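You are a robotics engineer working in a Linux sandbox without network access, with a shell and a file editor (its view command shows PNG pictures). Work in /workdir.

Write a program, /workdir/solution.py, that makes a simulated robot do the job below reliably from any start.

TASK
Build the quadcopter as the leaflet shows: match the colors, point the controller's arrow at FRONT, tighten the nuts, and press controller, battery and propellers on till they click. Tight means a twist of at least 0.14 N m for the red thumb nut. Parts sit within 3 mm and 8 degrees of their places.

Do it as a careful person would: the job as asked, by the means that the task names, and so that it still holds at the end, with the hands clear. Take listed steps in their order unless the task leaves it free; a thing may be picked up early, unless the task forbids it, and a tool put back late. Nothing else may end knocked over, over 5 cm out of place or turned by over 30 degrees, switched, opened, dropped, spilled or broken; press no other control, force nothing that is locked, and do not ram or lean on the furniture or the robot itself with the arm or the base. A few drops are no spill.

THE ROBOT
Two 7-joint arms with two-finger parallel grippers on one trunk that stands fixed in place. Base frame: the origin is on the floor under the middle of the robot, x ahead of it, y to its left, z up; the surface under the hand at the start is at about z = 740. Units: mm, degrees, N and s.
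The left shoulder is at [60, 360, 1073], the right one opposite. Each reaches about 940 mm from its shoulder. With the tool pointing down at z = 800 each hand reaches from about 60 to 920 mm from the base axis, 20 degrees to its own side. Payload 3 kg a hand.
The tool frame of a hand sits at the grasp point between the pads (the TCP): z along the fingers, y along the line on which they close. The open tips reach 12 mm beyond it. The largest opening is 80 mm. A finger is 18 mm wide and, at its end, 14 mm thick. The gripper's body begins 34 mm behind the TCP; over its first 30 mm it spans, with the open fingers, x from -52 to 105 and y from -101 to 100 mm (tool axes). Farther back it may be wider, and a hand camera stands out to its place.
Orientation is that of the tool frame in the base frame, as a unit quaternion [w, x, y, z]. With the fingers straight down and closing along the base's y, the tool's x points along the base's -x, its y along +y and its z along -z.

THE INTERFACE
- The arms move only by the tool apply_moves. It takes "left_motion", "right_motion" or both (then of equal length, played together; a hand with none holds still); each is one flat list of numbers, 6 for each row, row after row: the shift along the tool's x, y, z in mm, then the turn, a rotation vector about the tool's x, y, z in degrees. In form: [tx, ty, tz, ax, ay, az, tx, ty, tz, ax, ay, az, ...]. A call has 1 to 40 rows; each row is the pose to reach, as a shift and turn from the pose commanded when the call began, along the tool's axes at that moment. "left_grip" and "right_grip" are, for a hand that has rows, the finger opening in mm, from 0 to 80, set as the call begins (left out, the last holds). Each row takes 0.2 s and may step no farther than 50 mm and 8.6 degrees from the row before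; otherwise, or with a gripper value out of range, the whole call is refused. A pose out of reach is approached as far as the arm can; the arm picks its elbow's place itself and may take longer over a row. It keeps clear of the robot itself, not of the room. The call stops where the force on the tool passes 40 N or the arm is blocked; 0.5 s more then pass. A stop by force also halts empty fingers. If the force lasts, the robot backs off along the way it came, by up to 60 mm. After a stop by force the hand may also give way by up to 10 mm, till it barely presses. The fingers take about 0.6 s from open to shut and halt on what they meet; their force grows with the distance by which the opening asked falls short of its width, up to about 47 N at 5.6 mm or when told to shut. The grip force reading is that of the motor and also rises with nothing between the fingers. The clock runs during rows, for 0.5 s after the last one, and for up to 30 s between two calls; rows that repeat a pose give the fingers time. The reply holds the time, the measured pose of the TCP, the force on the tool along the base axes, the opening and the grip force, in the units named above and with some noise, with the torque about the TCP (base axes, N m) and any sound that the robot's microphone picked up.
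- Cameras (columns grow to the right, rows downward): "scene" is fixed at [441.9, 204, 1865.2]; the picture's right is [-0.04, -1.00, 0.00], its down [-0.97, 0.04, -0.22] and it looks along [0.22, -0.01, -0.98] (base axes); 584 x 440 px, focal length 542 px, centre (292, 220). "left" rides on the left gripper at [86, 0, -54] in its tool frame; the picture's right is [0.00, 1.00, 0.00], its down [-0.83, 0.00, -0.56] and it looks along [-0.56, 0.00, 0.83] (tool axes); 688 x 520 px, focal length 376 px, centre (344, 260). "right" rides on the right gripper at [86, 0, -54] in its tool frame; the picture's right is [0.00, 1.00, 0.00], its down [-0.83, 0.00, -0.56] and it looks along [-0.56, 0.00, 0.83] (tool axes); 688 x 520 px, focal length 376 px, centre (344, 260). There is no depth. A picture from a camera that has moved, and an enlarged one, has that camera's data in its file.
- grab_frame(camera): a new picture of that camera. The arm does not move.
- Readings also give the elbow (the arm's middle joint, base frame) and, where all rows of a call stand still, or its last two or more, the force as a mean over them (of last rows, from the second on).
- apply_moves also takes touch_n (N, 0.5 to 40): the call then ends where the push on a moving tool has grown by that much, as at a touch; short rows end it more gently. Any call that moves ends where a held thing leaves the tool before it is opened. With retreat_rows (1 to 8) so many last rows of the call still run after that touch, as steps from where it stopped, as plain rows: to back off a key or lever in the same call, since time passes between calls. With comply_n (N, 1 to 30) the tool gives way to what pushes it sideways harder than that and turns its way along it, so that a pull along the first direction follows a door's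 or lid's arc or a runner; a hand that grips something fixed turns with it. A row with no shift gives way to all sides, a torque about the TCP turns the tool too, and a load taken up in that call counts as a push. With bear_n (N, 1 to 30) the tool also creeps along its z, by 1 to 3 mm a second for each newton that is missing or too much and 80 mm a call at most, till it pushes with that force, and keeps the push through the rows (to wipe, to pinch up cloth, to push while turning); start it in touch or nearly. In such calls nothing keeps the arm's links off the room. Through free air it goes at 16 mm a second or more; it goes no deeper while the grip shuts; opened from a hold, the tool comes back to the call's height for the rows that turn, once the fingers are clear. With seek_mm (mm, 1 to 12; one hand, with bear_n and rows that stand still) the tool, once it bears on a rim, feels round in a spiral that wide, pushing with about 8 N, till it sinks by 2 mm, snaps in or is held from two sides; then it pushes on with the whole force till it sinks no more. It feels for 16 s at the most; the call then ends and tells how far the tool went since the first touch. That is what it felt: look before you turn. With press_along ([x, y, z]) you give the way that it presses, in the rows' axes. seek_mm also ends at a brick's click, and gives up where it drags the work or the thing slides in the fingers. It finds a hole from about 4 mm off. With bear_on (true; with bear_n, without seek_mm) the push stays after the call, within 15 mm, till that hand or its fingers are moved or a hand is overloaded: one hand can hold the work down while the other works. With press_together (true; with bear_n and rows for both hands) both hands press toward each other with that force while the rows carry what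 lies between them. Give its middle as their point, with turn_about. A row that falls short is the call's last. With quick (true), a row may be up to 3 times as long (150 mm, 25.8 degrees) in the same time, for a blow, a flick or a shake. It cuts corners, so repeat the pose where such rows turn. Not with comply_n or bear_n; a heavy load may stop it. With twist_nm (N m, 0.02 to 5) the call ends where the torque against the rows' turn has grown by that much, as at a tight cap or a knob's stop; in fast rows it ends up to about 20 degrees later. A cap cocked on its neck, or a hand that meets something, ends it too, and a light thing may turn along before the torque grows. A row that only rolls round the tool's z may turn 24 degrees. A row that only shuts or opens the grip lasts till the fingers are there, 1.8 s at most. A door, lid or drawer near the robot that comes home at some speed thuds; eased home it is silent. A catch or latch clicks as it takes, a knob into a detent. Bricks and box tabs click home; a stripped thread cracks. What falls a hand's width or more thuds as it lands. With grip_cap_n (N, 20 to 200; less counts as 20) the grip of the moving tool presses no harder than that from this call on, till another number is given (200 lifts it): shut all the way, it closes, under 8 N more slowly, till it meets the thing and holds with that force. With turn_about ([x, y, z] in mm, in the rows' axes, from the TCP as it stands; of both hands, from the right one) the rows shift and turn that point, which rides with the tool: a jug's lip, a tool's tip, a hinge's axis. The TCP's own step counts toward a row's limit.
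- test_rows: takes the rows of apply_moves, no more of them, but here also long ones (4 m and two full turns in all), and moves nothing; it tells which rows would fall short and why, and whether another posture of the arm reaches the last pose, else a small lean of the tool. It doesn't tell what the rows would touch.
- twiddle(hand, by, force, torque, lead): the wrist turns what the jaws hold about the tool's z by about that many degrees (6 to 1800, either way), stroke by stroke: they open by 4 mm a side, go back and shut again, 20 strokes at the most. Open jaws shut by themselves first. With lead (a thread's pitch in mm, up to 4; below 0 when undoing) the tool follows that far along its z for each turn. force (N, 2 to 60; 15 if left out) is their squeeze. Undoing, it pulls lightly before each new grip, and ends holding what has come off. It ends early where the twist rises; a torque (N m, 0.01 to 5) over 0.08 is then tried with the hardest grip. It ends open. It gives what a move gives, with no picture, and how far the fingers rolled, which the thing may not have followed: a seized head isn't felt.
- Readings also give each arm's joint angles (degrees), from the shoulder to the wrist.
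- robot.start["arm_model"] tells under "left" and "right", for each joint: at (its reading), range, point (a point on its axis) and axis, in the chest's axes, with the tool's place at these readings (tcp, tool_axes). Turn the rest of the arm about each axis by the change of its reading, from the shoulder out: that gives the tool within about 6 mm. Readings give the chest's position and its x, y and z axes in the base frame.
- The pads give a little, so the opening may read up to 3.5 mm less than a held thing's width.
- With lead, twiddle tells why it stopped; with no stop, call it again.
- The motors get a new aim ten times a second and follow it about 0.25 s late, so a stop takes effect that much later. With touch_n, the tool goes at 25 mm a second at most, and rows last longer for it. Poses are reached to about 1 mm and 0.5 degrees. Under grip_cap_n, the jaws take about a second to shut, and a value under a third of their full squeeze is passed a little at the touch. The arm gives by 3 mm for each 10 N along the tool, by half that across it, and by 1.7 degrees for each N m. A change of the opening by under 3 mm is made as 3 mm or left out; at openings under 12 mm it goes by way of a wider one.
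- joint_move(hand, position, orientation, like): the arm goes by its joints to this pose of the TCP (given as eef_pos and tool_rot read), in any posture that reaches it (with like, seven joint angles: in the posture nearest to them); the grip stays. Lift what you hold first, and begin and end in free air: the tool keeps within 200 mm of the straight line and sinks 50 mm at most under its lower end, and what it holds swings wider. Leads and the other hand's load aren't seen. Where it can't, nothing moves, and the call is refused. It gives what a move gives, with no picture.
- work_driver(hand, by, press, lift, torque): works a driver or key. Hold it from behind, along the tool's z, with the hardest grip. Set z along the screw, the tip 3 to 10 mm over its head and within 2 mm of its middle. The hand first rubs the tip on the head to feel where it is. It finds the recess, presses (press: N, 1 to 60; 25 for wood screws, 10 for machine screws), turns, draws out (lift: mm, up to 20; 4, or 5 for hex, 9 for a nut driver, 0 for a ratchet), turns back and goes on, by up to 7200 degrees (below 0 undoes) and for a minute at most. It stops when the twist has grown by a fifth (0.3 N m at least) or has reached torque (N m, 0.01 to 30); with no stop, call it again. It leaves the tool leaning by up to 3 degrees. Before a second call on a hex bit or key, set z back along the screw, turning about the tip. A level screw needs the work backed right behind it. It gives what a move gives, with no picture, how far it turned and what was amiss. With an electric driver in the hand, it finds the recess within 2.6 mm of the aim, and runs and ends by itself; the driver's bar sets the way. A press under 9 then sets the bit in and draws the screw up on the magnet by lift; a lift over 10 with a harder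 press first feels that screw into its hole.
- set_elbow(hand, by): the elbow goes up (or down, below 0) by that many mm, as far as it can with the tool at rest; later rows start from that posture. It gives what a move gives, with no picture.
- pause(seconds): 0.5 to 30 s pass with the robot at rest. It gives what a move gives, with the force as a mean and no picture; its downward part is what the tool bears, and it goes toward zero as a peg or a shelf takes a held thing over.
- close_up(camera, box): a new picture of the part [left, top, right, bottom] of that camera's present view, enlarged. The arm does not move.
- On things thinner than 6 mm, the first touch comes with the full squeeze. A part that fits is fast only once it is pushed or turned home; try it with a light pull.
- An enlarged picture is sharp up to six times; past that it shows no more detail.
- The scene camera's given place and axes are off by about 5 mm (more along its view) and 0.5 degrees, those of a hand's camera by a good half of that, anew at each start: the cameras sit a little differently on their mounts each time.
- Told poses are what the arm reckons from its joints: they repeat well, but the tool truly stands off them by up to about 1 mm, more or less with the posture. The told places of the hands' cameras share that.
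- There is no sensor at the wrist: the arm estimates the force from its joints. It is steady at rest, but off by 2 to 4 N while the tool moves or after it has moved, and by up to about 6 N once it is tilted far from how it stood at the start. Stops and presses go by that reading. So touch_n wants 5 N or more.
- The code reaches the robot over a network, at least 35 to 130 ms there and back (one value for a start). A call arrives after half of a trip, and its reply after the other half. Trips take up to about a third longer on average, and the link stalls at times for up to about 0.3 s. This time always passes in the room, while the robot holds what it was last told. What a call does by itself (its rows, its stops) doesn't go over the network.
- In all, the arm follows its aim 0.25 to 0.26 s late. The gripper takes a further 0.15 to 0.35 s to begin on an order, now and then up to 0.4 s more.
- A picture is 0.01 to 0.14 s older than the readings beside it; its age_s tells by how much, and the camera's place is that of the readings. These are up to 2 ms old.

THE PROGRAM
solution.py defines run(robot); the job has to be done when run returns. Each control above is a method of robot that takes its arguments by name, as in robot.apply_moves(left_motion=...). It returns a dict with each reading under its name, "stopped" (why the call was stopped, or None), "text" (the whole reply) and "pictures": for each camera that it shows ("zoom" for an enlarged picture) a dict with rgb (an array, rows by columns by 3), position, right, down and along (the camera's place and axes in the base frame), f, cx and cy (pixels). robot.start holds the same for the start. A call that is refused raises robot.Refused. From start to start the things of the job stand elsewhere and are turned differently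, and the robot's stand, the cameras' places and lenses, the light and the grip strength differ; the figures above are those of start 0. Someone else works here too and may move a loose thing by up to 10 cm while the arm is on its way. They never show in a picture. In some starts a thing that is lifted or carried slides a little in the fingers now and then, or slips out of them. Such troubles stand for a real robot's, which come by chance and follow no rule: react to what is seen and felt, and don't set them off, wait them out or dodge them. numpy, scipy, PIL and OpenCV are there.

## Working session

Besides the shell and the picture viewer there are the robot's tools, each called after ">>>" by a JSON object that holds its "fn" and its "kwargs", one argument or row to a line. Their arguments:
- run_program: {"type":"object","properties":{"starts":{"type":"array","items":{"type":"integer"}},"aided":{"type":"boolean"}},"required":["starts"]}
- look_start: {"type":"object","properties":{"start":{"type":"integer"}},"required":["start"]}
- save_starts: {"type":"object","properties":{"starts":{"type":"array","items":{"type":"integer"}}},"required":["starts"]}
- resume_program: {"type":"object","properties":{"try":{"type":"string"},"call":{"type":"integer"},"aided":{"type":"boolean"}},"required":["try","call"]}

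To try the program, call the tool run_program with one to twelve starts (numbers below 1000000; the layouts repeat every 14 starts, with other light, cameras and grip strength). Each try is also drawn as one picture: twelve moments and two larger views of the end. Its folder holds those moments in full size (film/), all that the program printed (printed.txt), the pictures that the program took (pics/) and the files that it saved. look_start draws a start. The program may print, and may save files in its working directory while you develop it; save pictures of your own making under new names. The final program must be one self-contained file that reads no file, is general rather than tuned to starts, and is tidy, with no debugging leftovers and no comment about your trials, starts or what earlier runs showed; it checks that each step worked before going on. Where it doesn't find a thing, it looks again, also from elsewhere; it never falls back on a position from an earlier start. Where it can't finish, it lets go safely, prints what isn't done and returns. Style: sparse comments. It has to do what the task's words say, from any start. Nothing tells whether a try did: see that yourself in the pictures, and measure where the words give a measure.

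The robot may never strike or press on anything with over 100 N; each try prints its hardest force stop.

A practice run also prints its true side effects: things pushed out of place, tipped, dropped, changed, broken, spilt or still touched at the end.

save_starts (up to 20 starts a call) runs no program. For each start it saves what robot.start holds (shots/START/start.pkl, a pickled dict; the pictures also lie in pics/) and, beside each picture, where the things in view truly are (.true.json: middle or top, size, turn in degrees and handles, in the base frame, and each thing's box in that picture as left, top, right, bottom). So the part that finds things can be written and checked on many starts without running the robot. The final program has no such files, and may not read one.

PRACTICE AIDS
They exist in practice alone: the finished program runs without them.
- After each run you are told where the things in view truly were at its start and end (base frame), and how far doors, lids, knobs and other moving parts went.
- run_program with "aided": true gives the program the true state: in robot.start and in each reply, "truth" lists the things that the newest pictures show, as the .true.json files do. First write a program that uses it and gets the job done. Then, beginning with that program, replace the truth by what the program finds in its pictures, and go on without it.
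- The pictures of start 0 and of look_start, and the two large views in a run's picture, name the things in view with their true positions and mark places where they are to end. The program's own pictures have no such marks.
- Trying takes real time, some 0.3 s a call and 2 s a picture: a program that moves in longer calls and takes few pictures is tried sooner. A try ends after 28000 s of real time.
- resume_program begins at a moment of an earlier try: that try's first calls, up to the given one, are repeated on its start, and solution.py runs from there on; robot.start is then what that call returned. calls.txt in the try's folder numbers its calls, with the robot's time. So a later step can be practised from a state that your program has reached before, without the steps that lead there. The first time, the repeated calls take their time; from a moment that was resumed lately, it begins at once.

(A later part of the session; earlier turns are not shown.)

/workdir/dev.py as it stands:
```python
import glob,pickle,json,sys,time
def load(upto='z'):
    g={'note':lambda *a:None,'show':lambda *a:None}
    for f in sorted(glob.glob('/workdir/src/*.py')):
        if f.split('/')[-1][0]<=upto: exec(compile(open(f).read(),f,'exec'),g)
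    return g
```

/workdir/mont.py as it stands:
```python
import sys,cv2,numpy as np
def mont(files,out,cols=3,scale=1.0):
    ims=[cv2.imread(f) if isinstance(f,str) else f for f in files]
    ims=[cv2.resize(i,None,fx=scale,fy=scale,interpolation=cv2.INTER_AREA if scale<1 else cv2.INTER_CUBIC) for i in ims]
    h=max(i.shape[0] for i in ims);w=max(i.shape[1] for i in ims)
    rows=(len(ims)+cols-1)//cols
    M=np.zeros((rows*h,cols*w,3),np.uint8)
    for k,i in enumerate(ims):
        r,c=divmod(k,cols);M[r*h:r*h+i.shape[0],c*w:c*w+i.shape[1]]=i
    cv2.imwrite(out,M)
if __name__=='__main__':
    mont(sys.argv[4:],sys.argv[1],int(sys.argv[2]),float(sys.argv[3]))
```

```bash
cd /workdir && cat src/a_geom.py src/e_detect.py
```

```text
import contextlib
import functools
import itertools

import cv2
import numpy as np
from scipy import ndimage
from scipy.spatial.transform import Rotation

X, Y, Z = np.eye(3)


def unit(v):
    v = np.asarray(v, float)
    return v / np.maximum(np.linalg.norm(v, axis=-1, keepdims=True), 1e-9)


def turn(axis, degrees):
    return Rotation.from_rotvec(unit(axis) * np.radians(degrees)).as_matrix()


def pose(p=(0, 0, 0), R=None):
    T = np.eye(4)
    T[:3, 3] = p
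    if R is not None:
        T[:3, :3] = R
    return T


def flat(x=0, y=0, z=0, yaw=0):
    return pose((x, y, z), turn(Z, yaw))


def inverse(T):
    return np.linalg.inv(T)


def apply(T, P):
    return np.asarray(P, float) @ T[:3, :3].T + T[:3, 3]


def shifted(T, d):
    return pose(T[:3, 3] + d, T[:3, :3])


def twist(d):
    """Pose from a shift in mm and a rotation vector in degrees."""
    return pose(d[:3], Rotation.from_rotvec(np.radians(d[3:])).as_matrix())


def untwist(T):
    return np.r_[T[:3, 3], np.degrees(Rotation.from_matrix(T[:3, :3]).as_rotvec())]


def distance(A, B):
    return float(np.linalg.norm(A[:3, 3] - B[:3, 3]))


def angle(A, B):
    return float(np.linalg.norm(untwist(inverse(A) @ B)[3:]))


def heading(v):
    return float(np.degrees(np.arctan2(v[1], v[0])))


def tilt(T):
    return float(np.degrees(np.arccos(np.clip(T[2, 2], -1, 1))))


def wrap(a, period=360):
    return (a + period / 2) % period - period / 2


def grid(*axes):
    return np.stack(np.meshgrid(*axes, indexing="ij"), -1).reshape(-1, len(axes)).astype(float)


def circle(n):
    a = (np.arange(n) + 0.5) * 2 * np.pi / n
    return np.c_[np.cos(a), np.sin(a), np.zeros(n)]


def find_mount(views, width):
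    """The camera's pose in the tool frame, from views of its own fingers."""
    for view in views:
        view.T, view.blockers = NOMINAL_MOUNT, []
    fingers = Body(finger_lines(width), np.eye(4))
    freedom = Freedom([3, 3, 6, 0.25, 0.25, 0.25], [(view, NOMINAL_MOUNT) for view in views])
    for reach in (12, 3):
        contours = fit([fingers], views, [freedom], reach=reach)
    return views[0].T, agreement(contours)


def find_tint(views):
    """Gains that turn the commonest pale colour, the table's, into grey."""
    rgb = np.concatenate([cv2.blur(view.rgb, (3, 3))[::3, ::3].reshape(-1, 3) for view in views])
    rgb = rgb[rgb.min(1) > 60]
    chroma = np.log(rgb[:, 1:2] / rgb)
    middle = np.zeros(3)
    for radius in (0.3, 0.2, 0.1, 0.06, 0.04):
        middle = np.median(chroma[np.abs(chroma - middle).max(1) < radius], axis=0)
    return np.exp(middle)


def loosen(body, shift, lean, yaw=None, rise=None):
    """The freedom of a body about its middle, in base axes."""
    return Freedom([shift, shift, shift if rise is None else rise, lean, lean, lean if yaw is None else yaw],
                   [(body, pose(body.middle))])


def nearest(views, P, count=3):
    """Views from different places that show a point largest."""
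    shown = [v for v in views if v.pick(~v.blocked, P)]
    shown.sort(key=lambda v: np.linalg.norm(P - v.eye) ** 2 / v.f * (3 - 2 * v.inside(v.project(P), 40)))
    return [v for i, v in enumerate(shown) if all(np.linalg.norm(v.eye - w.eye) > 10 for w in shown[:i])][:count]


def showing(normal, colour, sight):
    """How well surfaces show their colours: steep sides lie in shade or, if of metal, mirror the ground."""
    return np.maximum((normal * sight).sum(-1), 0) * ramp(normal[..., 2], np.where(colour == METAL, 0.5, -0.5), 0.7)


class Finder:
    """Finds parts as patches of their colours in several views, leaving out what is known already.

    Given a colour, it also searches on top of the known bodies that have none of it.
    """

    def __init__(self, views, table, known, colour=METAL):
        self.views, self.table, self.known, self.colour = views, table, [], colour
        self.taken = {view: view.blocked.copy() for view in views}
        self.rng = np.random.default_rng(0)
        for body in known:
            self.accept(body)

    def accept(self, body):
        self.known.append(body)
        if self.colour == METAL or self.colour in body.shape.skin[2]:
            for view in self.views:
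                self.taken[view] |= view.cover([(body.shape, body.T)], 2)

    def seeds(self, kind):
        """Views with the pixels of patches that may be such a part, the nearest first."""
        area = np.sum(kind.shape.skin[2] == kind.colour) * 10
        least, most = {DECK: (1000, 20000), SPACER: (40, 800)}.get(kind, (0.04 * area, 1.5 * area))
        seeds = []
        for view in self.views:
            mask = (view.map(kind.colour) > 0.5) & ~self.taken[view]
            if kind.colour == METAL:
                mask = cv2.morphologyEx(mask.astype(np.uint8), cv2.MORPH_OPEN, view.square(4.5))
            labels, _ = ndimage.label(mask)
            for i, box in enumerate(ndimage.find_objects(labels)):
                uv = np.argwhere(labels[box] == i + 1)[:, ::-1] + [box[1].start, box[0].start]
                P = view.ground(uv.mean(0), self.table.z + 15)
                far = np.linalg.norm(P - view.eye) / view.f
                compact = np.ptp(uv, axis=0).max() * far < 2 * np.ptp(kind.shape.corners, axis=0).max()
                if least < len(uv) * far ** 2 < most and compact and self.table.depth(P) > (0 if kind is SPACER else -40):
                    seeds.append((far * (2 - view.inside(uv, 3).all()), view, uv, P))
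        return [seed[1:] for seed in sorted(seeds, key=lambda seed: seed[0])]

    def gain(self, view, colour):
        like = view.map(colour) if colour == METAL else cv2.dilate(view.map(colour), view.square(1.5))
        return cv2.GaussianBlur(np.where(self.taken[view], -0.05, like - 0.4).astype(np.float32), (0, 0), 1)

    def scorer(self, skin, views):
        """A function that tells how much of the right colours poses cover."""
        P, normal, colour = (a[:220] for a in skin)
        colours, layer = np.unique(np.where(np.isin(colour, (BLACK, GREY, HOLE)), METAL, colour), return_inverse=True)
        gains = [np.array([self.gain(view, c) for c in colours]) for view in views]

        def score(R, t):
            points, normals, total = P @ R.transpose(0, 2, 1) + t[:, None], normal @ R.transpose(0, 2, 1), 0
            for view, gain in zip(views, gains):
                uv = view.project(points)
                i = np.clip(np.rint(uv), 0, view.size - 1).astype(int)
                facing = showing(normals, colour, unit(view.eye - t)[:, None])
                total += (gain[layer, i[..., 1], i[..., 0]] * facing * view.inside(uv)).mean(1) / len(views)
            low = points[..., 2].min(1) - self.table.z
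            return total - 0.003 * np.maximum(-2 - low, 0) - 0.0003 * np.maximum(low - 12, 0)
        return score

    def guesses(self, kind, view, uv, views):
        """The best poses of different attitudes for a patch."""
        rng, score, n = self.rng, self.scorer(kind.shape.skin, views), 1500
        rest = rng.integers(len(kind.rests), size=n)
        R = Rotation.from_rotvec(rng.uniform(0, 2 * np.pi, (n, 1)) * Z).as_matrix() @ np.array(kind.rests)[rest]
        P, _, colour = kind.shape.skin
        P = P[(colour == kind.colour) | (kind.colour == METAL)]
        anchor = np.where(rng.random((n, 1)) < 0.5, P[rng.integers(len(P), size=n)], P.mean(0))
        pixel = np.where(np.all(anchor == P.mean(0), 1)[:, None], uv.mean(0), uv[rng.integers(len(uv), size=n)])
        anchor = np.einsum("nij,nj->ni", R, anchor)
        z = self.table.z + rng.choice([0, 8, 24], n, p=[0.45, 0.45, 0.1])
        if view.cover([(body.shape, body.T) for body in self.known])[uv[:, 1], uv[:, 0]].mean() > 0.4:
            z[::2] = self.table.z + rng.choice([32, 45, 56, 68, 78], n // 2)
        z -= (R[:, 2] @ kind.shape.corners.T).min(1)
        t = view.ground(pixel, (z + anchor[:, 2])[:, None]) - anchor
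        first, found = score(R, t), []
        stride = min(5, np.ptp(kind.shape.corners, axis=0).max() / 6)
        for due in [*range(len(kind.rests)), 0, 1, 1, -1]:
            k = (first + 0.5 * (rest == due)).argmax()
            group = np.flatnonzero(alike(kind, R, R[k]) & ((rest == 0) == (rest[k] == 0)) & (first > -1))
            if not len(group):
                break
            top = group[np.argsort(-first[group])[:8]]
            first[group] = -1
            Rk, tk, lean = R[top], t[top], np.radians(kind.wobble) * (rest[k] > 0)
            for spread in (1, 0.8, 0.6, 0.4, 0.3, 0.2):
                i = rng.integers(len(Rk), size=100)
                spin = Rotation.from_rotvec(rng.normal(size=(100, 3)) * spread * [lean, lean, 0.15]).as_matrix()
                arm = Rk[i] @ P.mean(0)
                shift = rng.normal(size=(100, 3)) * spread * stride + arm - np.einsum("nij,nj->ni", spin, arm)
                Rk, tk = np.r_[Rk, spin @ Rk[i]], np.r_[tk, tk[i] + shift]
                value = score(Rk, tk)
                top = np.argsort(-value)[:8]
                Rk, tk = Rk[top], tk[top]
            found.append((value.max(), 0.65 if rest[k] > 1 else 0.5, pose(tk[0], Rk[0])))
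        best = max(value for value, *_ in found)
        return [T for value, share, T in found if value > max(0.015, share * best)]

    def near(self, body):
        return [b for b in self.known if np.linalg.norm(b.middle - body.middle) < 130]

    def find(self, kind, count):
        found, doubtful, tried = [], [], []
        for view, uv, P in self.seeds(kind) if count else []:
            if self.taken[view][uv[:, 1], uv[:, 0]].mean() > 0.5 or sum(n for Q, n in tried if np.linalg.norm(P - Q) < 25) > 1:
                continue
            views = nearest(self.views, P)
            bodies = [Body(kind.shape, T, kind) for T in (self.guesses(kind, view, uv, views) if views else [])]
            if bodies:
                best = max(bodies, key=lambda b: refine(b, views, self.near(b), self.table))
                best = best_turn(best, views, self.near(best), self.table)
                note('   ', kind.name, best.middle.round(), [(round(tilt(b.T)), round(float(b.quality), 2)) for b in bodies + [best]])
                if best.quality > SURE[kind is SPACER]:
                    found.append(best)
                    self.accept(best)
                else:
                    doubtful.append(best)
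                    tried.append((P, 1 + (best.quality < 0.15)))
            if len(found) == count:
                break
        for body in sorted(doubtful, key=lambda b: -b.quality):
            apart = not any(b.shape.encloses(apply(inverse(b.T), body.cloud[::4]), 1).mean() > 0.15 for b in self.near(body))
            if len(found) < count and body.quality > LIKELY[kind is SPACER] and apart:
                found.append(body)
                self.accept(body)
        return found

    def follow(self, bodies):
        """The shift and turn on the table that brings a group of bodies onto their colours."""
        centre = pose(bodies[0].T[:3, 3])
        skins = [(apply(inverse(centre) @ b.T, b.shape.skin[0]), b.shape.skin[1] @ b.T[:3, :3].T, b.shape.skin[2]) for b in bodies]
        P, normal, colour = map(np.concatenate, zip(*skins))
        chance = np.where(colour < WHITE, 1, 0.2) * (normal[:, 2] > -0.5)
        i = self.rng.choice(len(P), 220, p=chance / chance.sum())
        score, best = self.scorer((P[i], normal[i], colour[i]), self.views), np.zeros((1, 3))
        for spread, n in [(1, 5000), (0.3, 1000), (0.1, 500), (0.04, 300), (0.02, 300)]:
            D = np.r_[best, best[self.rng.integers(len(best), size=n)] + spread * self.rng.uniform(-1, 1, (n, 3)) * [120, 120, 45]]
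            R = Rotation.from_rotvec(np.radians(D[:, 2:]) * Z).as_matrix()
            best = D[np.argsort(-score(R, centre[:3, 3] + D * [1, 1, 0]))[:10]]
        return centre @ flat(*best[0, :2], 0, best[0, 2]) @ inverse(centre)


def alike(kind, R, R0):
    """Whether orientations are much the same for this kind of part."""
    up, ahead = R[:, :, 2] @ R0[:, 2], R[:, :, 0] @ R0[:, 0]
    up, ahead = np.abs(up) if kind is SPACER else up, np.abs(ahead) if kind.period == 180 else ahead
    return (up > 0.85) & ((ahead > 0.85) | (kind.period < 90))


def best_turn(body, views, others, table):
    """Square parts look much alike after quarter turns, and a nut in any attitude: the turn that fits best."""
    choices = [(body.shape, a) for a in {CONTROLLER: (90, 180, 270), DECK: (90,), PLATE: (180,)}.get(body.kind, ())]
    if body.kind is PLATE:
        mirrored = plate_shape(*body.shape.patches[::-1])
        choices += [(mirrored, 90), (mirrored, 270)]
    twins = [Body(shape, body.T @ flat(yaw=a), body.kind) for shape, a in choices]
    if body.kind is NUT and body.quality < SURE[0]:
        twins = [Body(body.shape, pose(body.middle, turn(Z, a) @ R) @ pose(-body.shape.middle), NUT)
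                 for R in NUT.rests[1:3] for a in range(0, 360, 30)]
    for twin in twins:
        refine(twin, views, others, table, 4)
    return max([body] + twins, key=lambda b: b.quality + 0.2 * colour_match(b, views, others, [WHITE]))


SURE, LIKELY = (0.62, 0.72), (0.42, 0.55)


def refine(body, views, others, table, reach=6.0):
    """Fits a loose part as it rests on the table or a board, and rates the fit."""
    upright, resting = tilt(body.T) < 0.5, False
    places = [view.T for view in views]
    for share in (1, 0.35):
        shift, lean = share * reach / 2, share * reach * 1.3
        if share < 1:
            gap = table.gap(body)
            sight = unit(np.mean([view.eye for view in views], axis=0) - body.middle)
            resting = gap < 5 + 5 * upright
            body.T = shifted(body.T, -gap * resting * sight / max(sight[2], 0.5))
        freedoms = [loosen(body, shift, 0.05 if upright else lean * body.kind.wobble / 6, lean, 0.4 if resting else shift)]
        freedoms += [Freedom([0.5, 0.5, 0, 0, 0, 0], [(view, view.T)]) for view in views[1:] if share < 1]
        contours = fit([body], views, freedoms, others, max(reach * share, 2.1))
    match = colour_match(body, views, others, [METAL] if body.kind is SPACER else range(ORANGE, BLACK))
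    body.quality = agreement(contours) * np.sqrt(match) + 0.05 * upright - 0.05 * (not resting)
    if body.kind is SPACER and not upright:
        gleam = [np.percentile(view.pick(view.rgb[..., 2], body.cloud), 95) for view in views]
        body.quality += 0.3 * ramp(np.mean(gleam), 160, 200) - 0.15
        if abs(tilt(body.T) - 90) < 6:
            body.T = pose(body.middle, turn(Z, heading(body.T[:, 2])) @ turn(Y, 90)) @ pose(-body.shape.middle)
    for view, T in zip(views, places):
        view.T = T
    return body.quality


def colour_match(body, views, others, colours):
    """The share of a body's visible coloured surface that shows its colour."""
    P, normal, colour = (a[np.isin(body.shape.skin[2], colours)][:400] for a in body.shape.skin)
    P, normal = apply(body.T, P), normal @ body.T[:3, :3].T
    scene, match, total = [(b.shape, b.T) for b in [body] + others], 1e-6, 1e-6
    for view in views:
        rays, span = unit(P - view.eye), np.linalg.norm(P - view.eye, axis=1)
        seen = view.inside(view.project(P)) & (cast(view.eye, rays, scene + view.blockers)[0] > span - 0.5)
        weight = seen * showing(normal, colour, -rays)
        for c in set(colour[seen]):
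            match += view.pick(view.map(c), P) @ (weight * (colour == c))
            total += weight[colour == c].sum()
    return match / total


class Table:
    """The table's outline, the boards on it and the heights of whatever else stands there."""

    CELL, ORIGIN, CELLS = 3.0, np.array([400.0, -840.0]), (260, 600)

    def __init__(self, views, z):
        self.z = z
        self.xy = (self.ORIGIN + self.CELL * grid(*map(np.arange, self.CELLS))).reshape(*self.CELLS, 2)
        bare, wood = self.votes(views, TABLE, 0) > 0.4, self.votes(views, WOOD, 8) > 0.5
        labels, _ = ndimage.label(ndimage.binary_opening(bare, np.ones((5, 5))))
        sizes = np.bincount(labels.ravel())
        hull = cv2.convexHull(np.argwhere((labels > 0) & (sizes[labels] > 4000))[:, ::-1].astype(np.int32))
        top = cv2.fillConvexPoly(np.zeros(self.CELLS, np.uint8), hull, 1) > 0
        self.inset = (ndimage.distance_transform_edt(top) - ndimage.distance_transform_edt(~top)) * self.CELL
        self.boards = []
        labels, _ = ndimage.label(ndimage.binary_closing(ndimage.binary_opening(wood & top, np.ones((3, 3))), np.ones((9, 9))))
        for i in np.flatnonzero(np.bincount(labels.ravel())[1:] > 3000) + 1:
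            centre, _, yaw = cv2.minAreaRect(self.xy[labels == i].astype(np.float32))
            self.boards.append(self.board(views, flat(*centre, z, wrap(yaw, 90))))
        self.heights = np.full(self.CELLS, z)

    def votes(self, views, colour, height):
        P = np.dstack([self.xy, np.full(self.CELLS, self.z + height)])
        seen = sum(v.pick(~v.blocked, P) * 1.0 for v in views)
        return sum(v.pick(v.map(colour) * ~v.blocked, P) for v in views) / np.maximum(seen, 1)

    @staticmethod
    def board(views, T):
        board = Body(board_shape(True), T)
        views = nearest(views, T[:3, 3])
        for reach in (8, 3):
            contours = fit([board], views, [loosen(board, reach / 2, 0.1, reach / 4, 0.5)], reach=reach)
        rail = np.concatenate([c.agree[c.P[:, 2] > T[2, 3] + 28] for c in contours])
        board.shape = board_shape(rail.mean() > 0.65)
        return board

    def calibrate(self, views):
        """Finds the table's height and the cameras' small turns on their mounts from the boards' edges."""
        hands = {view.hand: Freedom([0.3] * 6, [(v, v.tool) for v in views if v.hand is view.hand]) for view in views}
        level = Freedom([0, 0, 3, 0, 0, 0], [(board, np.eye(4)) for board in self.boards])
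        for reach in (5, 2) * bool(self.boards):
            fit(self.boards, views, [level, *hands.values()] + [loosen(b, 2, 0.02, 0.5, 0.1) for b in self.boards], reach=reach)
            self.z = np.mean([board.T[2, 3] for board in self.boards])
        for hand, freedom in hands.items():
            hand.mount = twist(freedom.total) @ hand.mount

    def chart(self, views, parts):
        """Whatever is neither table, board nor part counts as a steep hill, as far as no view looks past it."""
        known = [(body.shape, body.T) for body in parts + self.boards]
        P = np.dstack([self.xy, np.full(self.CELLS, self.z)])
        plain = [(np.ptp(np.log(cv2.GaussianBlur(v.rgb, (0, 0), 2) + 10), axis=2) < 0.055) & ~v.blocked for v in views]
        untold = [~(view.cover(known, 6) | view.blocked) for view in views]
        seen = sum(view.pick(mask, P) * 1.0 for view, mask in zip(views, untold))
        bare = sum(view.pick(mask & grey, P) * 1.0 for view, mask, grey in zip(views, untold, plain))
        hidden = ~np.any([view.inside(view.project(P)) for view in views], axis=0) & (self.xy[..., 0] > 900)
        odd = ndimage.binary_opening((self.inset > 6) & (bare < 0.4 * seen) | hidden, np.ones((4, 4)))
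        odd = ndimage.binary_closing(np.pad(odd, 9, "edge"), np.ones((9, 9)))[9:-9, 9:-9]
        hill = np.minimum(3 * self.CELL * ndimage.distance_transform_edt(odd), 260)
        for height in range(250, 0, -10):
            clear = sum(view.pick(grey, P[odd] + height * Z) * 1 for view, grey in zip(views, plain)) > 1
            hill[odd] = np.where(clear, np.minimum(hill[odd], height), hill[odd])
        self.heights = self.z + ndimage.grey_closing(hill, 5)

    def floor(self, P, grow=0.0):
        """The height of the table or the board under points."""
        height = np.full(P.shape[:-1], self.z)
        for board in self.boards:
            height[np.abs(apply(inverse(board.T), P)[..., :2]).max(-1) < 129.4 + grow] = self.z + 8
        return height

    def gap(self, body):
        """How far a body floats over the table and the boards."""
        P = body.cloud
        return min((P[:, 2] - self.floor(P, -2)).min(), (P[:, 2] - self.floor(P, 2)).min(), key=abs)

    def cell(self, P):
        i = np.clip(np.rint((P[..., :2] - self.ORIGIN) / self.CELL), 0, np.subtract(self.CELLS, 1)).astype(int)
        return i[..., 0], i[..., 1]

    def depth(self, P):
        """How far points lie inside the table's outline."""
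        return self.inset[self.cell(P)]
```

```bash
cd /workdir && for f in x/dev.py x/stress.py x/full.py x/all.py build.py res.py off.py ed.py; do echo "#### $f"; cat $f; done; ls runs | tail -40
```

```text
#### x/dev.py
import pickle, time, os, io
np.set_printoptions(suppress=True, linewidth=200)
LOG = open('dev.txt', 'w')
STATE = dict(calls=0, t=0, n=0, t0=time.time(), hard=0)

class Done(Exception): pass

class Counting:
    def __init__(self, robot): self.__dict__['r'] = robot
    def __getattr__(self, k):
        v = getattr(self.r, k)
        if k in ('start', 'Refused'): return v
        def f(**a):
            out = v(**a)
            STATE['calls'] += 1
            STATE['t'] = out.get('time_s', STATE['t'])
            trace(k, a, out)
            return out
        return f

TRACE = open('trace.txt', 'w')
def trace(k, a, out):
    h = 'left' if 'left_motion' in a or a.get('hand') == 'left' else 'right'
    arg = {n: (f"{len(v)//6}rows" if n.endswith('motion') else v) for n, v in a.items()}
    line = f"{STATE['calls']} {STATE['t']:.1f} {k} {arg}"
    if h + '_eef_pos' in out and k != 'pause':
        w, *xyz = out[h + '_tool_rot']; lean, yaw = leaning(Rotation.from_quat([*xyz, w]).as_matrix())
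        line += f" -> {out[h+'_eef_pos']} yaw {yaw:.1f} lean {np.degrees(lean[:2]).round(1)} w {out[h+'_width']} F {out[h+'_force']} q {np.round(out[h+'_joint angles']).astype(int).tolist()} {out['stopped'] or ''}"
    print(line, file=TRACE, flush=True)

class Pk(pickle.Pickler):
    def persistent_id(self, o):
        if isinstance(o, Counting): return ('robot', 0)
        if isinstance(o, Kind) and o in KINDS: return ('kind', KINDS.index(o))
        if isinstance(o, type) and globals().get(o.__name__) is o and o.__module__ == Kind.__module__: return ('class', o.__name__)
        if isinstance(o, Shape):
            for i, k in enumerate(KINDS):
                if k.shape is o: return ('shape', i)
        if isinstance(o, dict) and 'text' in o: return ('reply', 0)

def load_state(path, robot):
    class U(pickle.Unpickler):
        def persistent_load(self, p):
            return dict(robot=lambda: robot, kind=lambda: KINDS[p[1]], shape=lambda: KINDS[p[1]].shape, reply=lambda: robot.start)[p[0]]() if p[0] != 'class' else globals()[p[1]]
    job = U(open(path, 'rb')).load()
    STATE['calls'] = int(path.split('ck')[-1][:-4])
    for h in job.hands: h.read(robot.start)
    for b in job.frame + job.loose: b.T = pose(b.T[:3, 3], Rotation.from_matrix(b.T[:3, :3]).as_matrix())
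    return job

def note(*a):
    if a[0] == 'CHECK':
        a[1].hands[0].rest()
        a[1].first_views = []
        with open(f"ck{STATE['calls']}.pkl", 'wb') as f: Pk(f).dump(a[1])
        if STATE.get('until') and STATE['until'](a[1]): raise Done()
        return
    if a[0] == 'STEP':
        pass
        return
    if a[0] == 'SAID':
        x = [l for l in said(a[1]) if 'changed by as much' not in l and 'truth' not in l and 'stops so far' not in l]
        if not x: return
        a = ('   said', x)
    if a[0] == 'TEST':
        if 'every row is in reach' in a[1]: return
        a = ('   test', a[1][:5] + a[1][a[1].find('('):][:140].replace('(1 is at the shoulder)', ''))
    if a[0] == '   ' and not STATE.get('verbose'): return
    print(f"[{STATE['calls']} {STATE['t']:.0f}s {time.time()-STATE['t0']:.0f} c{time.process_time():.0f}]", *a, file=LOG, flush=True)

def show(tag, views, bodies, others):
    ims = []
    for v in views:
        im = np.clip(v.rgb * 0.95, 0, 255).astype(np.uint8)[..., ::-1].copy()
        for b in bodies:
            c = Contour(b, v, list(bodies) + list(others), 1)
            for u in c.uv if c.count else []:
                im[int(round(u[1])), int(round(u[0]))] = (255, 0, 255) if b is bodies[-1] else (0, 255, 255)
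        ims.append(cv2.copyMakeBorder(im, 0, 540 - im.shape[0], 0, 0, 0) if im.shape[0] < 540 else im[:540])
    cv2.imwrite(f"s{STATE['calls']:04d}_{tag}.jpg", np.hstack(ims), [cv2.IMWRITE_JPEG_QUALITY, 93])

def said(reply):
    usual = ('time_s', 'left_eef', 'left_tool', 'left_force', 'left_mean', 'left_wrist', 'left_width', 'left_grasp', 'left_joint', 'left_elbow', 'left joints', 'chest')
    return [l[:150] for l in reply['text'].replace('right', 'left').split('\n') if not l.startswith(usual)]
#### x/stress.py
import random
_rng = random.Random()
_follow = Hand.follow
def follow(self, poses, grip=None):
    poses = list(poses)
    if self.load and len(poses) > 12 and STATE.get('armed') is self.load:
        STATE['armed'] = None
        k = _rng.randrange(3, min(len(poses), 38) - 3)
        _follow(self, poses[:k], grip)
        lost, self.load = self.load, None
        note('DROP', lost.kind.name, self.T[:3, 3])
        self.play(poses[k:k + 3], self.width + 8)
        self.grip(0)
        raise Trouble(f"the {lost.kind.name} slipped out of the fingers (dev)")
    _follow(self, poses, grip)
Hand.follow = follow
_pick = Job.pick
def pick(self, plan, seats=()):
    ok = _pick(self, plan, seats)
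    p = 0.15 if plan.part.kind in (PLATE, *ARMS.values()) else 0.3
    STATE['armed'] = plan.part if ok and plan.final and _rng.random() < p else None
    return ok
Job.pick = pick
def tighten(self, seats):
    for seat in seats: seat.done = True
Job.tighten = tighten
_survey = Bench.survey
def survey(self):
    _survey(self)
    note('  loose', [(b.kind.name[:8], b.middle.round().astype(int).tolist(), round(tilt(b.T))) for b in self.loose if tilt(b.T) > 20 or b.middle[2] > 775])
Bench.survey = survey
#### x/full.py
_run = run
def run(robot):
    import traceback, resource
    STATE['until'] = UNTIL
    try: _run(Counting(robot))
    except Done: pass
    except Exception: note(traceback.format_exc())
    note('END mem', resource.getrusage(resource.RUSAGE_SELF).ru_maxrss // 1024)
#### x/all.py
UNTIL = None
#### build.py
"""python3 build.py [extra.py ...]: concatenates src (+ extras) into solution.py; without extras, dev lines (note/show) are stripped"""
import glob,sys,re
parts=[open(f).read().strip('\n') for f in sorted(glob.glob('/workdir/src/*.py'))+sys.argv[1:]]
s='\n\n\n'.join(parts)+'\n'
if not sys.argv[1:]: s=re.sub(r'(?m)^ *(note|show)\(.*\n','',s)
open('/workdir/solution.py','w').write(s)
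#### res.py
"""res.py RUN CALL [until expr on job] [extra.py]: builds solution.py to go on from a checkpoint"""
import sys, os
run, call = sys.argv[1], int(sys.argv[2]); until = sys.argv[3] if len(sys.argv) > 3 else 'False'
assert os.path.exists(f'{run}/ck{call}.pkl'), sorted(f for f in os.listdir(run) if f.startswith('ck'))
open('x/_res.py', 'w').write(f'''_Job = Job
def _make(robot):
    return load_state('/workdir/{run}/ck{call}.pkl', robot)
_src = run
def _resumed(robot):
    job = _make(robot)
    STATE['first'] = STATE['calls']
    job.build()
    job.let_go()
    for hand in job.hands: job.park(hand)
    print('undone', job.undone())
run = _resumed
UNTIL = lambda job: {until}
''')
os.system('python3 build.py x/dev.py x/_res.py ' + ' '.join(sys.argv[4:]) + ' x/full.py')
#### off.py
"""offline access to checkpoints: g, job = off.load('runs/020_start17', call or None)"""
import os
os.environ['OMP_NUM_THREADS'] = os.environ['OPENBLAS_NUM_THREADS'] = '1'
import pickle, glob, re, dev, numpy as np
np.set_printoptions(suppress=True, linewidth=200, precision=2)
g = dev.load()
g.setdefault('note', lambda *a: None); g.setdefault('show', lambda *a: None)
def cks(run): return sorted(int(re.search(r'ck(\d+)', f).group(1)) for f in glob.glob(run + '/ck*.pkl'))
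def load(run, call=None):
    c = cks(run); call = c[-1] if call is None else (c[0] if call == 0 else max(k for k in c if k <= call))
    class U(pickle.Unpickler):
        def persistent_load(self, p):
            return {'robot': lambda: None, 'kind': lambda: g['KINDS'][p[1]], 'shape': lambda: g['KINDS'][p[1]].shape, 'reply': lambda: {}, 'class': lambda: g[p[1]]}[p[0]]()
    return U(open(f'{run}/ck{call}.pkl', 'rb')).load()
def why(job, part):
    H = g['HANDLING'][part.kind]; G, width, _, final, _ = H.grips; relief = job.relief(part)
    poses = np.array(H.alike(part.T))
    down, level = -poses[:, 2, :3] @ G[:, :3, 2].T, np.abs(poses[:, 2, :3] @ G[:, :3, 1].T)
    p, k = np.nonzero((down > 0.2) & (level < 0.4)); T = poses[p] @ G[k]
    reach = np.max([h.margin(T) for h in job.hands], 0)
    for w in sorted(set(width)):
        i = np.flatnonzero(width[k] == w)
        if len(i):
            jaw = relief.gaps(T[i], g['jaw_points'](w), 2)[0]; palm = relief.gaps(T[i], g['PALM_POINTS'], 5)[0]; r = reach[i] > 0
            print(f'   w{w} n{len(i)} reach {r.sum()} (best {reach[i].max():.0f}) jaw {(jaw > .9).sum()} palm {(palm > 3).sum()} r&j {(r & (jaw > .9)).sum()} r&p {(r & (palm > 3)).sum()} all {(r & (jaw > .9) & (palm > 3)).sum()}; best jaw in reach {jaw[r].max(initial=-99):.1f}')
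def picture(job, path, *without):
    import cv2
    m = job.relief(*without).maps[2] - job.table.z
    im = cv2.applyColorMap(np.clip(np.sqrt(np.maximum(m, 0)) * 16, 0, 255).astype(np.uint8), cv2.COLORMAP_TURBO)
    im[np.kron(job.table.inset, np.ones((2, 2))) < 0] //= 2
    cv2.imwrite(path, im[::-1, ::-1][40:-20])
import json
from PIL import Image
def pics(run):
    """call number -> picture file, from calls.txt"""
    calls = [int(l.split()[0]) for l in open(run + '/calls.txt') if 'grab_frame' in l or 'close_up' in l]
    files = sorted(glob.glob(run + '/pics/*.png'), key=lambda f: int(os.path.basename(f).split('_')[0]))
    files = [f for f in files if not os.path.basename(f).startswith('000_')]
    return dict(zip(calls[::-1], files[::-1]))
def tools(run, upto):
    """both hands' poses and widths after a call, from trace.txt"""
    out = {}
    for l in open(run + '/trace.txt'):
        if int(l.split()[0]) > upto: break
        m = re.search(r"-> \[(.*?)\] yaw (\S+) lean \[(.*?)\] w (\S+)", l)
        if m:
            R = g['twist'](np.r_[0, 0, 0, [float(v) for v in m[3].split()], 0])[:3, :3] @ g['turn'](g['Z'], float(m[2])) @ g['DOWN']
            out['left' if 'left' in l[:l.index('->')] else 'right'] = g['pose']([float(v) for v in m[1].split(',')], R), float(m[4])
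    return out
def view(run, job, call):
    f = pics(run)[call]; j = json.load(open(f[:-3] + 'json'))
    name = re.search(r"'camera': '(\w+)'", [l for l in open(run + '/trace.txt') if l.startswith(f'{call} ')][0])[1]
    for h in job.hands: h.T, h.width = tools(run, call).get(h.name, (h.T, h.width))
    return job.hands[name == 'right'].view(dict(rgb=np.array(Image.open(f).convert('RGB')), f=j['f'], cx=j['cx'], cy=j['cy']))
def draw(views, bodies, path, crop=None, scale=1, others=()):
    import cv2
    ims = []
    for v in views:
        im = cv2.resize(np.clip(v.rgb * 0.95, 0, 255).astype(np.uint8)[..., ::-1], None, fx=scale, fy=scale, interpolation=cv2.INTER_CUBIC)
        for b in bodies:
            c = g['Contour'](b, v, list(bodies) + list(others), 1)
            for u in c.uv if c.count else []: cv2.circle(im, tuple(np.rint((u + 0.5) * scale - 0.5).astype(int).tolist()), int(scale > 1.5), (0, 255, 255), -1)
        if crop:
            x, y = (np.clip(v.project(bodies[0].middle), crop, v.size - crop) * scale).astype(int); r = int(crop * scale)
            im = im[y - r:y + r, x - r:x + r]
        ims.append(im)
    H = min(i.shape[0] for i in ims)
    cv2.imwrite(path, np.hstack([i[:H] for i in ims]))
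#### ed.py
def sub(path, a, b):
    path = path if '/' in path else [f for f in __import__('glob').glob('/workdir/src/*.py') if f.split('/')[-1].startswith(path + '_')][0]
    s = open(path).read(); assert s.count(a) == 1, (path, s.count(a), a); open(path, 'w').write(s.replace(a, b))
def between(path, a, b, new):
    """replaces from the start of a up to the start of b"""
    path = path if '/' in path else [f for f in __import__('glob').glob('/workdir/src/*.py') if f.split('/')[-1].startswith(path + '_')][0]
    s = open(path).read(); assert s.count(a) == 1, (path, s.count(a), a); i = s.index(a); j = s.index(b, i + 1) if b else len(s)
    open(path, 'w').write(s[:i] + new + s[j:])
021_start34
021_start38
022_start5
023_start33
024_start33
025_start29
025_start33
025_start42
025_start45
025_start49
025_start50
025_start51
025_start53
026_start33
027_start56
027_start58
027_start62
027_start63
027_start64
027_start65
027_start67
027_start68
028_start71
028_start73
028_start74
028_start77
028_start79
028_start80
028_start81
028_start83
029_start100
029_start101
029_start102
029_start103
029_start104
029_start105
029_start106
029_start108
029_start110
029_start98
```

```bash
cd /workdir && grep -n "TROUBLE\|DROP" runs/029_start103/dev.txt | head -20; sed -n 140,156p runs/029_start103/trace.txt | cut -c1-260; python3 mont.py v/a.png 1 0.6 runs/029_start106/s0310_exam.jpg runs/029_start106/s0303_survey.jpg
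```

```text
22:[94 172s 382 c69] TROUBLE the blue arm slipped out of the fingers
32:[150 282s 484 c80] TROUBLE the left hand was stopped: it fell short
192:[579 901s 1155 c143] DROP nut [ 679.4 -442.9  855.6]
193:[581 903s 1156 c143] TROUBLE the nut slipped out of the fingers (dev)
235:[704 1055s 1309 c162] DROP battery [ 654.8 -218.8  872.6]
238:[706 1058s 1311 c162] TROUBLE the battery slipped out of the fingers (dev)
244:[757 1158s 1381 c169] TROUBLE no battery was found
255:[807 1232s 1443 c176] TROUBLE no battery was found
261:[852 1304s 1512 c183] TROUBLE no battery was found
267:[899 1398s 1580 c190] TROUBLE no battery was found
274:[945 1470s 1650 c198] TROUBLE no battery was found
290:[995 1529s 1701 c204] TROUBLE the left hand does not reach its goal
140 265.5 apply_moves {'left_motion': '3rows', 'left_grip': 27.8} -> [771.5, 365.8, 824.8] yaw -1.1 lean [ 0.5 -0. ] w 27.5 F [0.8, -0.1, -0.4] q [3, 46, -4, 86, 4, 47, -4] 
141 268.7 apply_moves {'left_motion': '13rows', 'touch_n': 7.0} -> [772.4, 365.3, 779.6] yaw -0.7 lean [-0.2 -0.3] w 27.5 F [0.5, -1.4, -0.9] q [3, 51, -4, 85, 5, 44, -4] 
142 269.8 apply_moves {'left_motion': '1rows', 'left_grip': 0.0} -> [772.5, 365.2, 779.6] yaw -0.7 lean [-0.2 -0.3] w 17.3 F [0.5, -1.5, -0.7] q [3, 51, -4, 85, 5, 44, -4] 
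143 271.2 apply_moves {'left_motion': '4rows'} -> [772.1, 366.2, 801.7] yaw -0.7 lean [-0.2 -0.3] w 17.3 F [-1.1, -0.6, -2.7] q [3, 49, -4, 86, 4, 45, -4] 
144 271.2 grab_frame {'camera': 'left'}
145 271.2 test_rows {'right_motion': '11rows'}
146 274.3 apply_moves {'right_motion': '12rows', 'right_grip': 80.0} -> [599.8, -295.9, 949.6] yaw 85.5 lean [35.1 -9.1] w 79.9 F [-0.6, 1.3, 1.5] q [-34, 10, 34, 132, 48, 42, -123] 
147 274.3 test_rows {'left_motion': '22rows'}
148 279.6 apply_moves {'left_motion': '23rows'} -> [703.8, -54.2, 920.3] yaw -45.2 lean [-0.4 -0.2] w 17.3 F [1.7, -2.6, 12.7] q [27, 50, 9, 66, -7, 65, -9] 
149 280.7 pause {'seconds': 0.5}
150 281.6 apply_moves {'left_motion': '2rows'} -> [704.3, -55.0, 920.2] yaw -45.7 lean [-0.7 -0.6] w 17.3 F [4.5, -3.7, 28.2] q [27, 50, 9, 66, -7, 64, -10] 
151 282.7 pause {'seconds': 0.5}
152 282.7 grab_frame {'camera': 'left'}
153 282.7 test_rows {'right_motion': '23rows'}
154 288.3 apply_moves {'right_motion': '24rows'} -> [640.4, -580.3, 1040.1] yaw 0.1 lean [-0.   0.3] w 79.9 F [-0.3, 0.6, 1.5] q [-30, 14, 10, 104, -3, 62, -19] 
155 288.3 test_rows {'left_motion': '24rows'}
156 294.0 apply_moves {'left_motion': '25rows'} -> [593.7, 496.1, 856.1] yaw -1.3 lean [0.2 0.1] w 17.3 F [-0.7, -1.8, 8.9] q [-4, 20, -10, 127, 6, 33, -20] 
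```

View /workdir/runs/029_start106/s0310_exam.jpg

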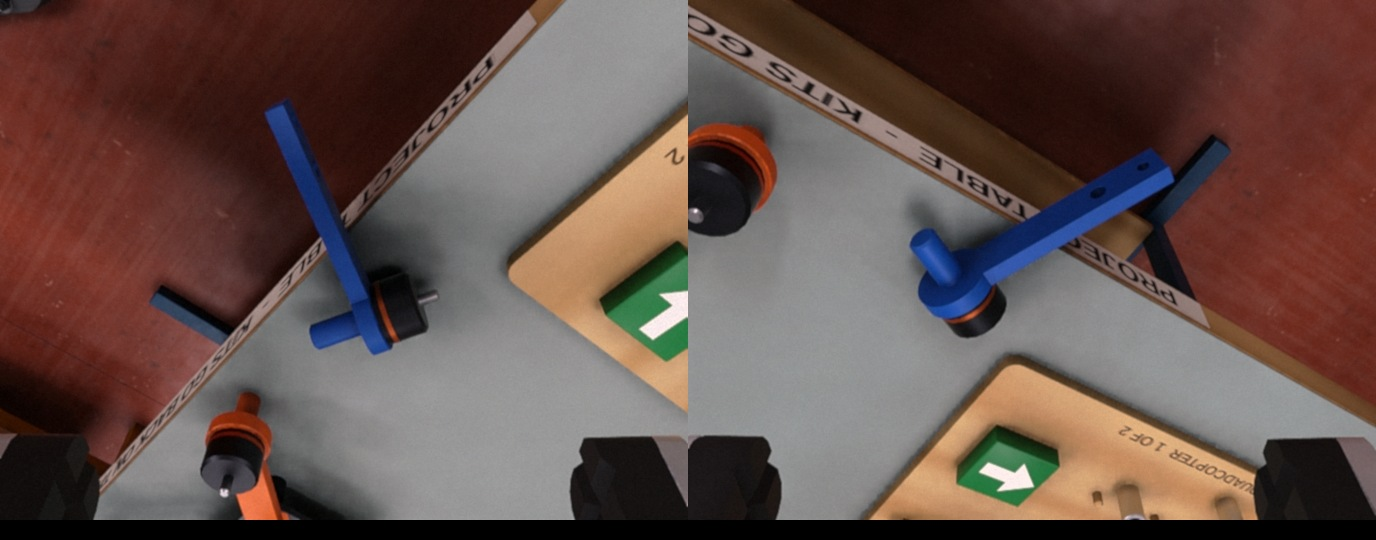

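```bash
cd /workdir && grep -h -A4 "  pick .* arm" runs/02[789]_*/dev.txt | grep holds | awk '{print $6}' | sort -n | awk '{a[NR]=$1} END{print NR, a[1],a[2],a[3],a[5],a[10],a[int(NR/4)],a[int(NR/2)]}'; grep -h "holds" runs/02[789]_*/dev.txt | awk '$6<0.5' | cut -c1-120 | head -30; sed -n 303,311p runs/029_start106/trace.txt | cut -c1-230; ls runs/029_start106 | grep ck | tr '\n' ' '
```

```text
283 0.04 0.52 0.54 0.57 0.58 0.7 0.77
[1087 1796s 4543 c244]   holds 0.44 [ 1.2 -1.7 -0.4  0.6 -0.7 -0.5]
[152 283s 487 c80]   holds 0.04 [13.1  0.9 -5.3  0.3 -3.9  0.6]
303 520.3 close_up {'camera': 'right', 'box': [151, 92, 537, 384]}
304 526.4 pause {'seconds': 0.5}
305 526.4 test_rows {'left_motion': '27rows'}
306 532.7 apply_moves {'left_motion': '28rows', 'left_grip': 80.0} -> [548.1, 328.5, 918.0] yaw -52.6 lean [-2.5  3.7] w 80.0 F [-0.9, -0.3, -0.8] q [-13, 5, 16, 136, 2, 42, -51] 
307 532.7 close_up {'camera': 'left', 'box': [141, 108, 543, 412]}
308 532.7 test_rows {'left_motion': '18rows'}
309 537.3 apply_moves {'left_motion': '19rows', 'left_grip': 80.0} -> [533.2, 229.4, 918.6] yaw 34.7 lean [3.  1.9] w 80.0 F [-2.1, -0.6, -1.4] q [0, 5, 16, 137, -6, 41, 55] 
310 537.3 close_up {'camera': 'left', 'box': [145, 108, 545, 411]}
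311 540.0 pause {'seconds': 0.5}
ck127.pkl ck145.pkl ck152.pkl ck180.pkl ck200.pkl ck208.pkl ck33.pkl ck42.pkl ck60.pkl ck67.pkl ck98.pkl s0046_pick.jpg s0072_pick.jpg s0103_pick.jpg s0131_pick.jpg s0157_pick.jpg s0186_pick.jpg s0214_pick.jpg 
```

```bash
cd /workdir && cat src/c_models.py | sed -n 60,166p; cat t39.py
```

```text
def deck_shape():
    """The bay is long along x."""
    s = Shape()
    s.box(-41.8, 41.8, -41.8, 41.8, 0.1, 3, BLACK)
    for a in CORNERS:
        s.rod(*around(POST, a), 3, 3, 3.5, HOLE)
    for a in (0, 180):
        s.box(-38.2, 38.2, 17.4, 20.3, 3, 11.9, GREY, flat(yaw=a))
        s.box(35.3, 38.2, -17.4, 17.4, 3, 11.9, GREY, flat(yaw=a))
    return s


def nut_shape():
    s = Shape()
    s.rod(0, 0, 0.1, 8.5, 7.35, RED, rims=(0,))
    s.rod(0, 0, 8.5, 19.9, 10.75, RED)
    for z in (0.05, 19.9):
        s.rod(0, 0, z, z, 3.25, HOLE)
    return s


def battery_shape():
    s = Shape()
    s.box(-34.75, 34.75, -16.8, 16.8, 0.1, 23, YELLOW)
    return s


def propeller_shape(colour):
    """The blades lie along x."""
    s = Shape()
    s.rod(0, 0, 0.1, 13.3, 6.85, colour, rims=(0,))
    s.rod(0, 0, 13.3, 16.9, 6.85, colour, 4.9, rims=(1,))
    side = [(6.5, 2.8), (12, 4.2), (20, 5.9), (30, 6.3), (40, 5.5), (47, 3.8), (50.9, 1)]
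    outline = [(x, -y) for x, y in side] + side[::-1]
    for a in (0, 180):
        s.prism(outline, -0.3, 0.3, colour, flat(0, 0, 4.2, a) @ pose(R=turn(X, -18 if colour == ORANGE else 18)))
    return s


def board_shape(rack):
    s = Shape()
    s.prism(rounded(129.4, 129.4, 9), 0, 8, WOOD)
    for x, y in [(-70, 102 - 44 * i) if rack else (70, 87 - 58 * i) for i in range(4)]:
        s.rod(x, y, 8, 17, 2.7, WOOD, rims=())
    if rack:
        s.box(4.5, 15.5, -114.5, 114.5, 8, 32, WOOD)
    return s


class Kind:
    """A sort of part: its telling colour, how many there are, its ways to rest besides upright and the turn that leaves it alike."""

    def __init__(self, name, shape, colour, count, rests, period=360, wobble=6):
        self.name, self.shape, self.colour, self.count, self.period = name, shape, colour, count, period
        self.wobble, self.rests = wobble, [turn(Y, pitch) @ turn(X, roll) for roll, pitch in [(0, 0)] + rests]


COLOUR_NAMES = {BLUE: "blue", ORANGE: "orange"}
ARM_RESTS = [(0, -14), (97, -4), (-97, -4), (125, -10), (-125, -10), (70, -8), (-70, -8), (180, -15)]
PLATE = Kind("plate", plate_shape(BLUE, ORANGE), BLUE, 1, [])
ARMS = {c: Kind(f"{name} arm", arm_shape(c), c, 2, ARM_RESTS) for c, name in COLOUR_NAMES.items()}
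CONTROLLER = Kind("controller", controller_shape(), GREEN, 1, [(9, 0), (90, 0), (-90, 0), (0, 90), (0, -90), (180, 0)])
SPACER = Kind("spacer", spacer_shape(), METAL, 4, [(90, 0)], 15, 1)
DECK = Kind("deck", deck_shape(), METAL, 1, [(6, 0)], 180)
NUT = Kind("nut", nut_shape(), RED, 4, [(90, 0), (68, 0), (180, 0)], 15, 1)
BATTERY = Kind("battery", battery_shape(), YELLOW, 1, [(9, 0), (90, 0)], 180)
PROPELLERS = {c: Kind(f"{name} propeller", propeller_shape(c), c, 2, [(90, 0), (180, 7)], 180)
              for c, name in COLOUR_NAMES.items()}
KINDS = [PLATE, *ARMS.values(), CONTROLLER, BATTERY, NUT, *PROPELLERS.values(), DECK, SPACER]

FINGER_LINES = np.array([
    [8.45, 0, -4.59, 8.61, 8.36, -4.75], [-8.87, 0.12, -4.69, -8.89, 7.69, -4.89], [8.48, 9.42, 9.48, 8.55, 9.37, -4.25],
    [8.34, 14.26, 9.09, 8.56, 14.31, -4.27], [7.63, 0, 10.98, 7.67, 13.52, 11.24], [8.5, 7.96, -5.17, -8.5, 7.98, -5.14],
    [-9.29, 7.93, -5.06, -10.03, 13.42, -14.71], [8.65, 15.56, -5.07, 9.39, 20.44, -13.52],
    [-9.06, -0.06, 1.78, -9.06, 0.01, -4.06]]).reshape(-1, 2, 3)
NOMINAL_MOUNT = twist(np.array([86, 0, -54, -26.8, -26.8, 87.07]))


def finger_lines(width):
    """The fingers' edges that their own camera sees."""
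    s = Shape()
    for side in (1, -1):
        for a, b in (FINGER_LINES + Y * width / 2) * (1, side, 1):
            s.line(a, b, 1.0)
    return s


def gripper_boxes(width):
    """Boxes (x0, x1, y0, y1, z0, z1) round the gripper, in the tool frame; the first six are the fingers."""
    w = width / 2
    fingers = [(-9, 9, w, w + 14.5, -5, 12), (-10, 10, w + 7, w + 22, -16, -5), (-11, 11, w + 12, w + 28, -34, -16)]
    fingers += [(x0, x1, -y1, -y0, z0, z1) for x0, x1, y0, y1, z0, z1 in fingers]
    return np.array(fingers + [
        (-16, 16, -98, 98, -44, -34), (-23, 23, -103, 103, -100, -44), (-53, -28, -17, 17, -86, -44),
        (74, 105, -17, 17, -80, -48), (23, 80, -8, 8, -100, -64), (-46, 46, -46, 46, -200, -94)], float)


@functools.lru_cache(maxsize=None)
def gripper_shape(width):
    s = Shape()
    for box in gripper_boxes(width):
        s.box(*box, ROBOT, edges=False)
    return s


"""t39.py RUN CALL KIND REST.. : drops a part at random places and plays the plans through"""
import off, sys, time, numpy as np
g = off.g; G = type('G', (), g)
run, call, name = sys.argv[1], int(sys.argv[2]), sys.argv[3].replace('_', ' ')
rng = np.random.default_rng(1)
for rest in sys.argv[4:]:
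    roll, pitch = map(float, rest.split(','))
    for trial in range(int(__import__('os').environ.get('N', 5))):
        job = off.load(run, call); job.shunned = []; job.detours = 0
        part = next(b for b in job.loose if b.kind.name == name)
        seats = [s for ss in job.steps for s in ss if s.kind is part.kind and s.part is None]
        for k in range(200):
            R = G.turn(G.Z, rng.uniform(0, 360)) @ G.turn(G.Y, pitch) @ G.turn(G.X, roll)
            P = np.r_[rng.uniform(570, 820), np.sign(part.middle[1]) * rng.uniform(90, 480), 0]
            if __import__('os').environ.get('NEAR'): P = job.plate.T[:3, 3] * [1, 1, 0] + rng.uniform(55, 170) * G.turn(G.Z, np.sign(part.middle[1]) * rng.uniform(20, 160)) @ G.X
            T = G.pose(P - R @ part.shape.middle, R)
            T[2, 3] = job.table.floor(P) - (part.shape.corners @ R[2]).min()
            rel = job.relief(part)
            if rel.gaps(T[None], part.shape.cloud, 2)[0][0] > -1 and job.table.depth(P) > 15: break
        part.T = T; line = []; t = time.time()
        for hop in range(6):
            plan = job.choose([part], seats) or job.clearing([part], seats)
            if not plan: line.append('NONE'); break
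            line.append(f"{plan.part.kind.name[:6] if plan.part is not part else ''} {plan.hand.name[0]}{plan.cost:.0f} w{plan.width:.0f} {180 - G.tilt(plan.start @ plan.grip):.0f}>{180 - G.tilt(plan.goal @ plan.grip):.0f} t{G.tilt(plan.goal):.0f}")
            if plan.final: break
            body = plan.part; body.T = plan.goal
            H = G.HANDLING[body.kind]
            if all(abs((plan.goal[2, :3] @ S[2]) - 1) > 1e-3 for S0 in H.stands for S in [(G.pose(R=S0) @ tw)[:3, :3] for tw in H.twins]):
                up = plan.goal[:3, 2]; lean = G.unit(np.cross(up, G.Z)); S = H.stands[0]
                R = G.turn(lean, G.tilt(plan.goal) if G.tilt(plan.goal) < 90 else G.tilt(plan.goal) - 180) @ plan.goal[:3, :3]
                M = body.middle; body.T = G.pose(M - R @ body.shape.middle, R); body.T[2, 3] = job.table.floor(M) - (body.shape.corners @ R[2]).min()
        print(name, rest, P[:2].round(), G.apply(G.inverse(job.plate.T), P)[:2].round(), ' | '.join(line), f'{time.time() - t:.0f}s', flush=True)
```

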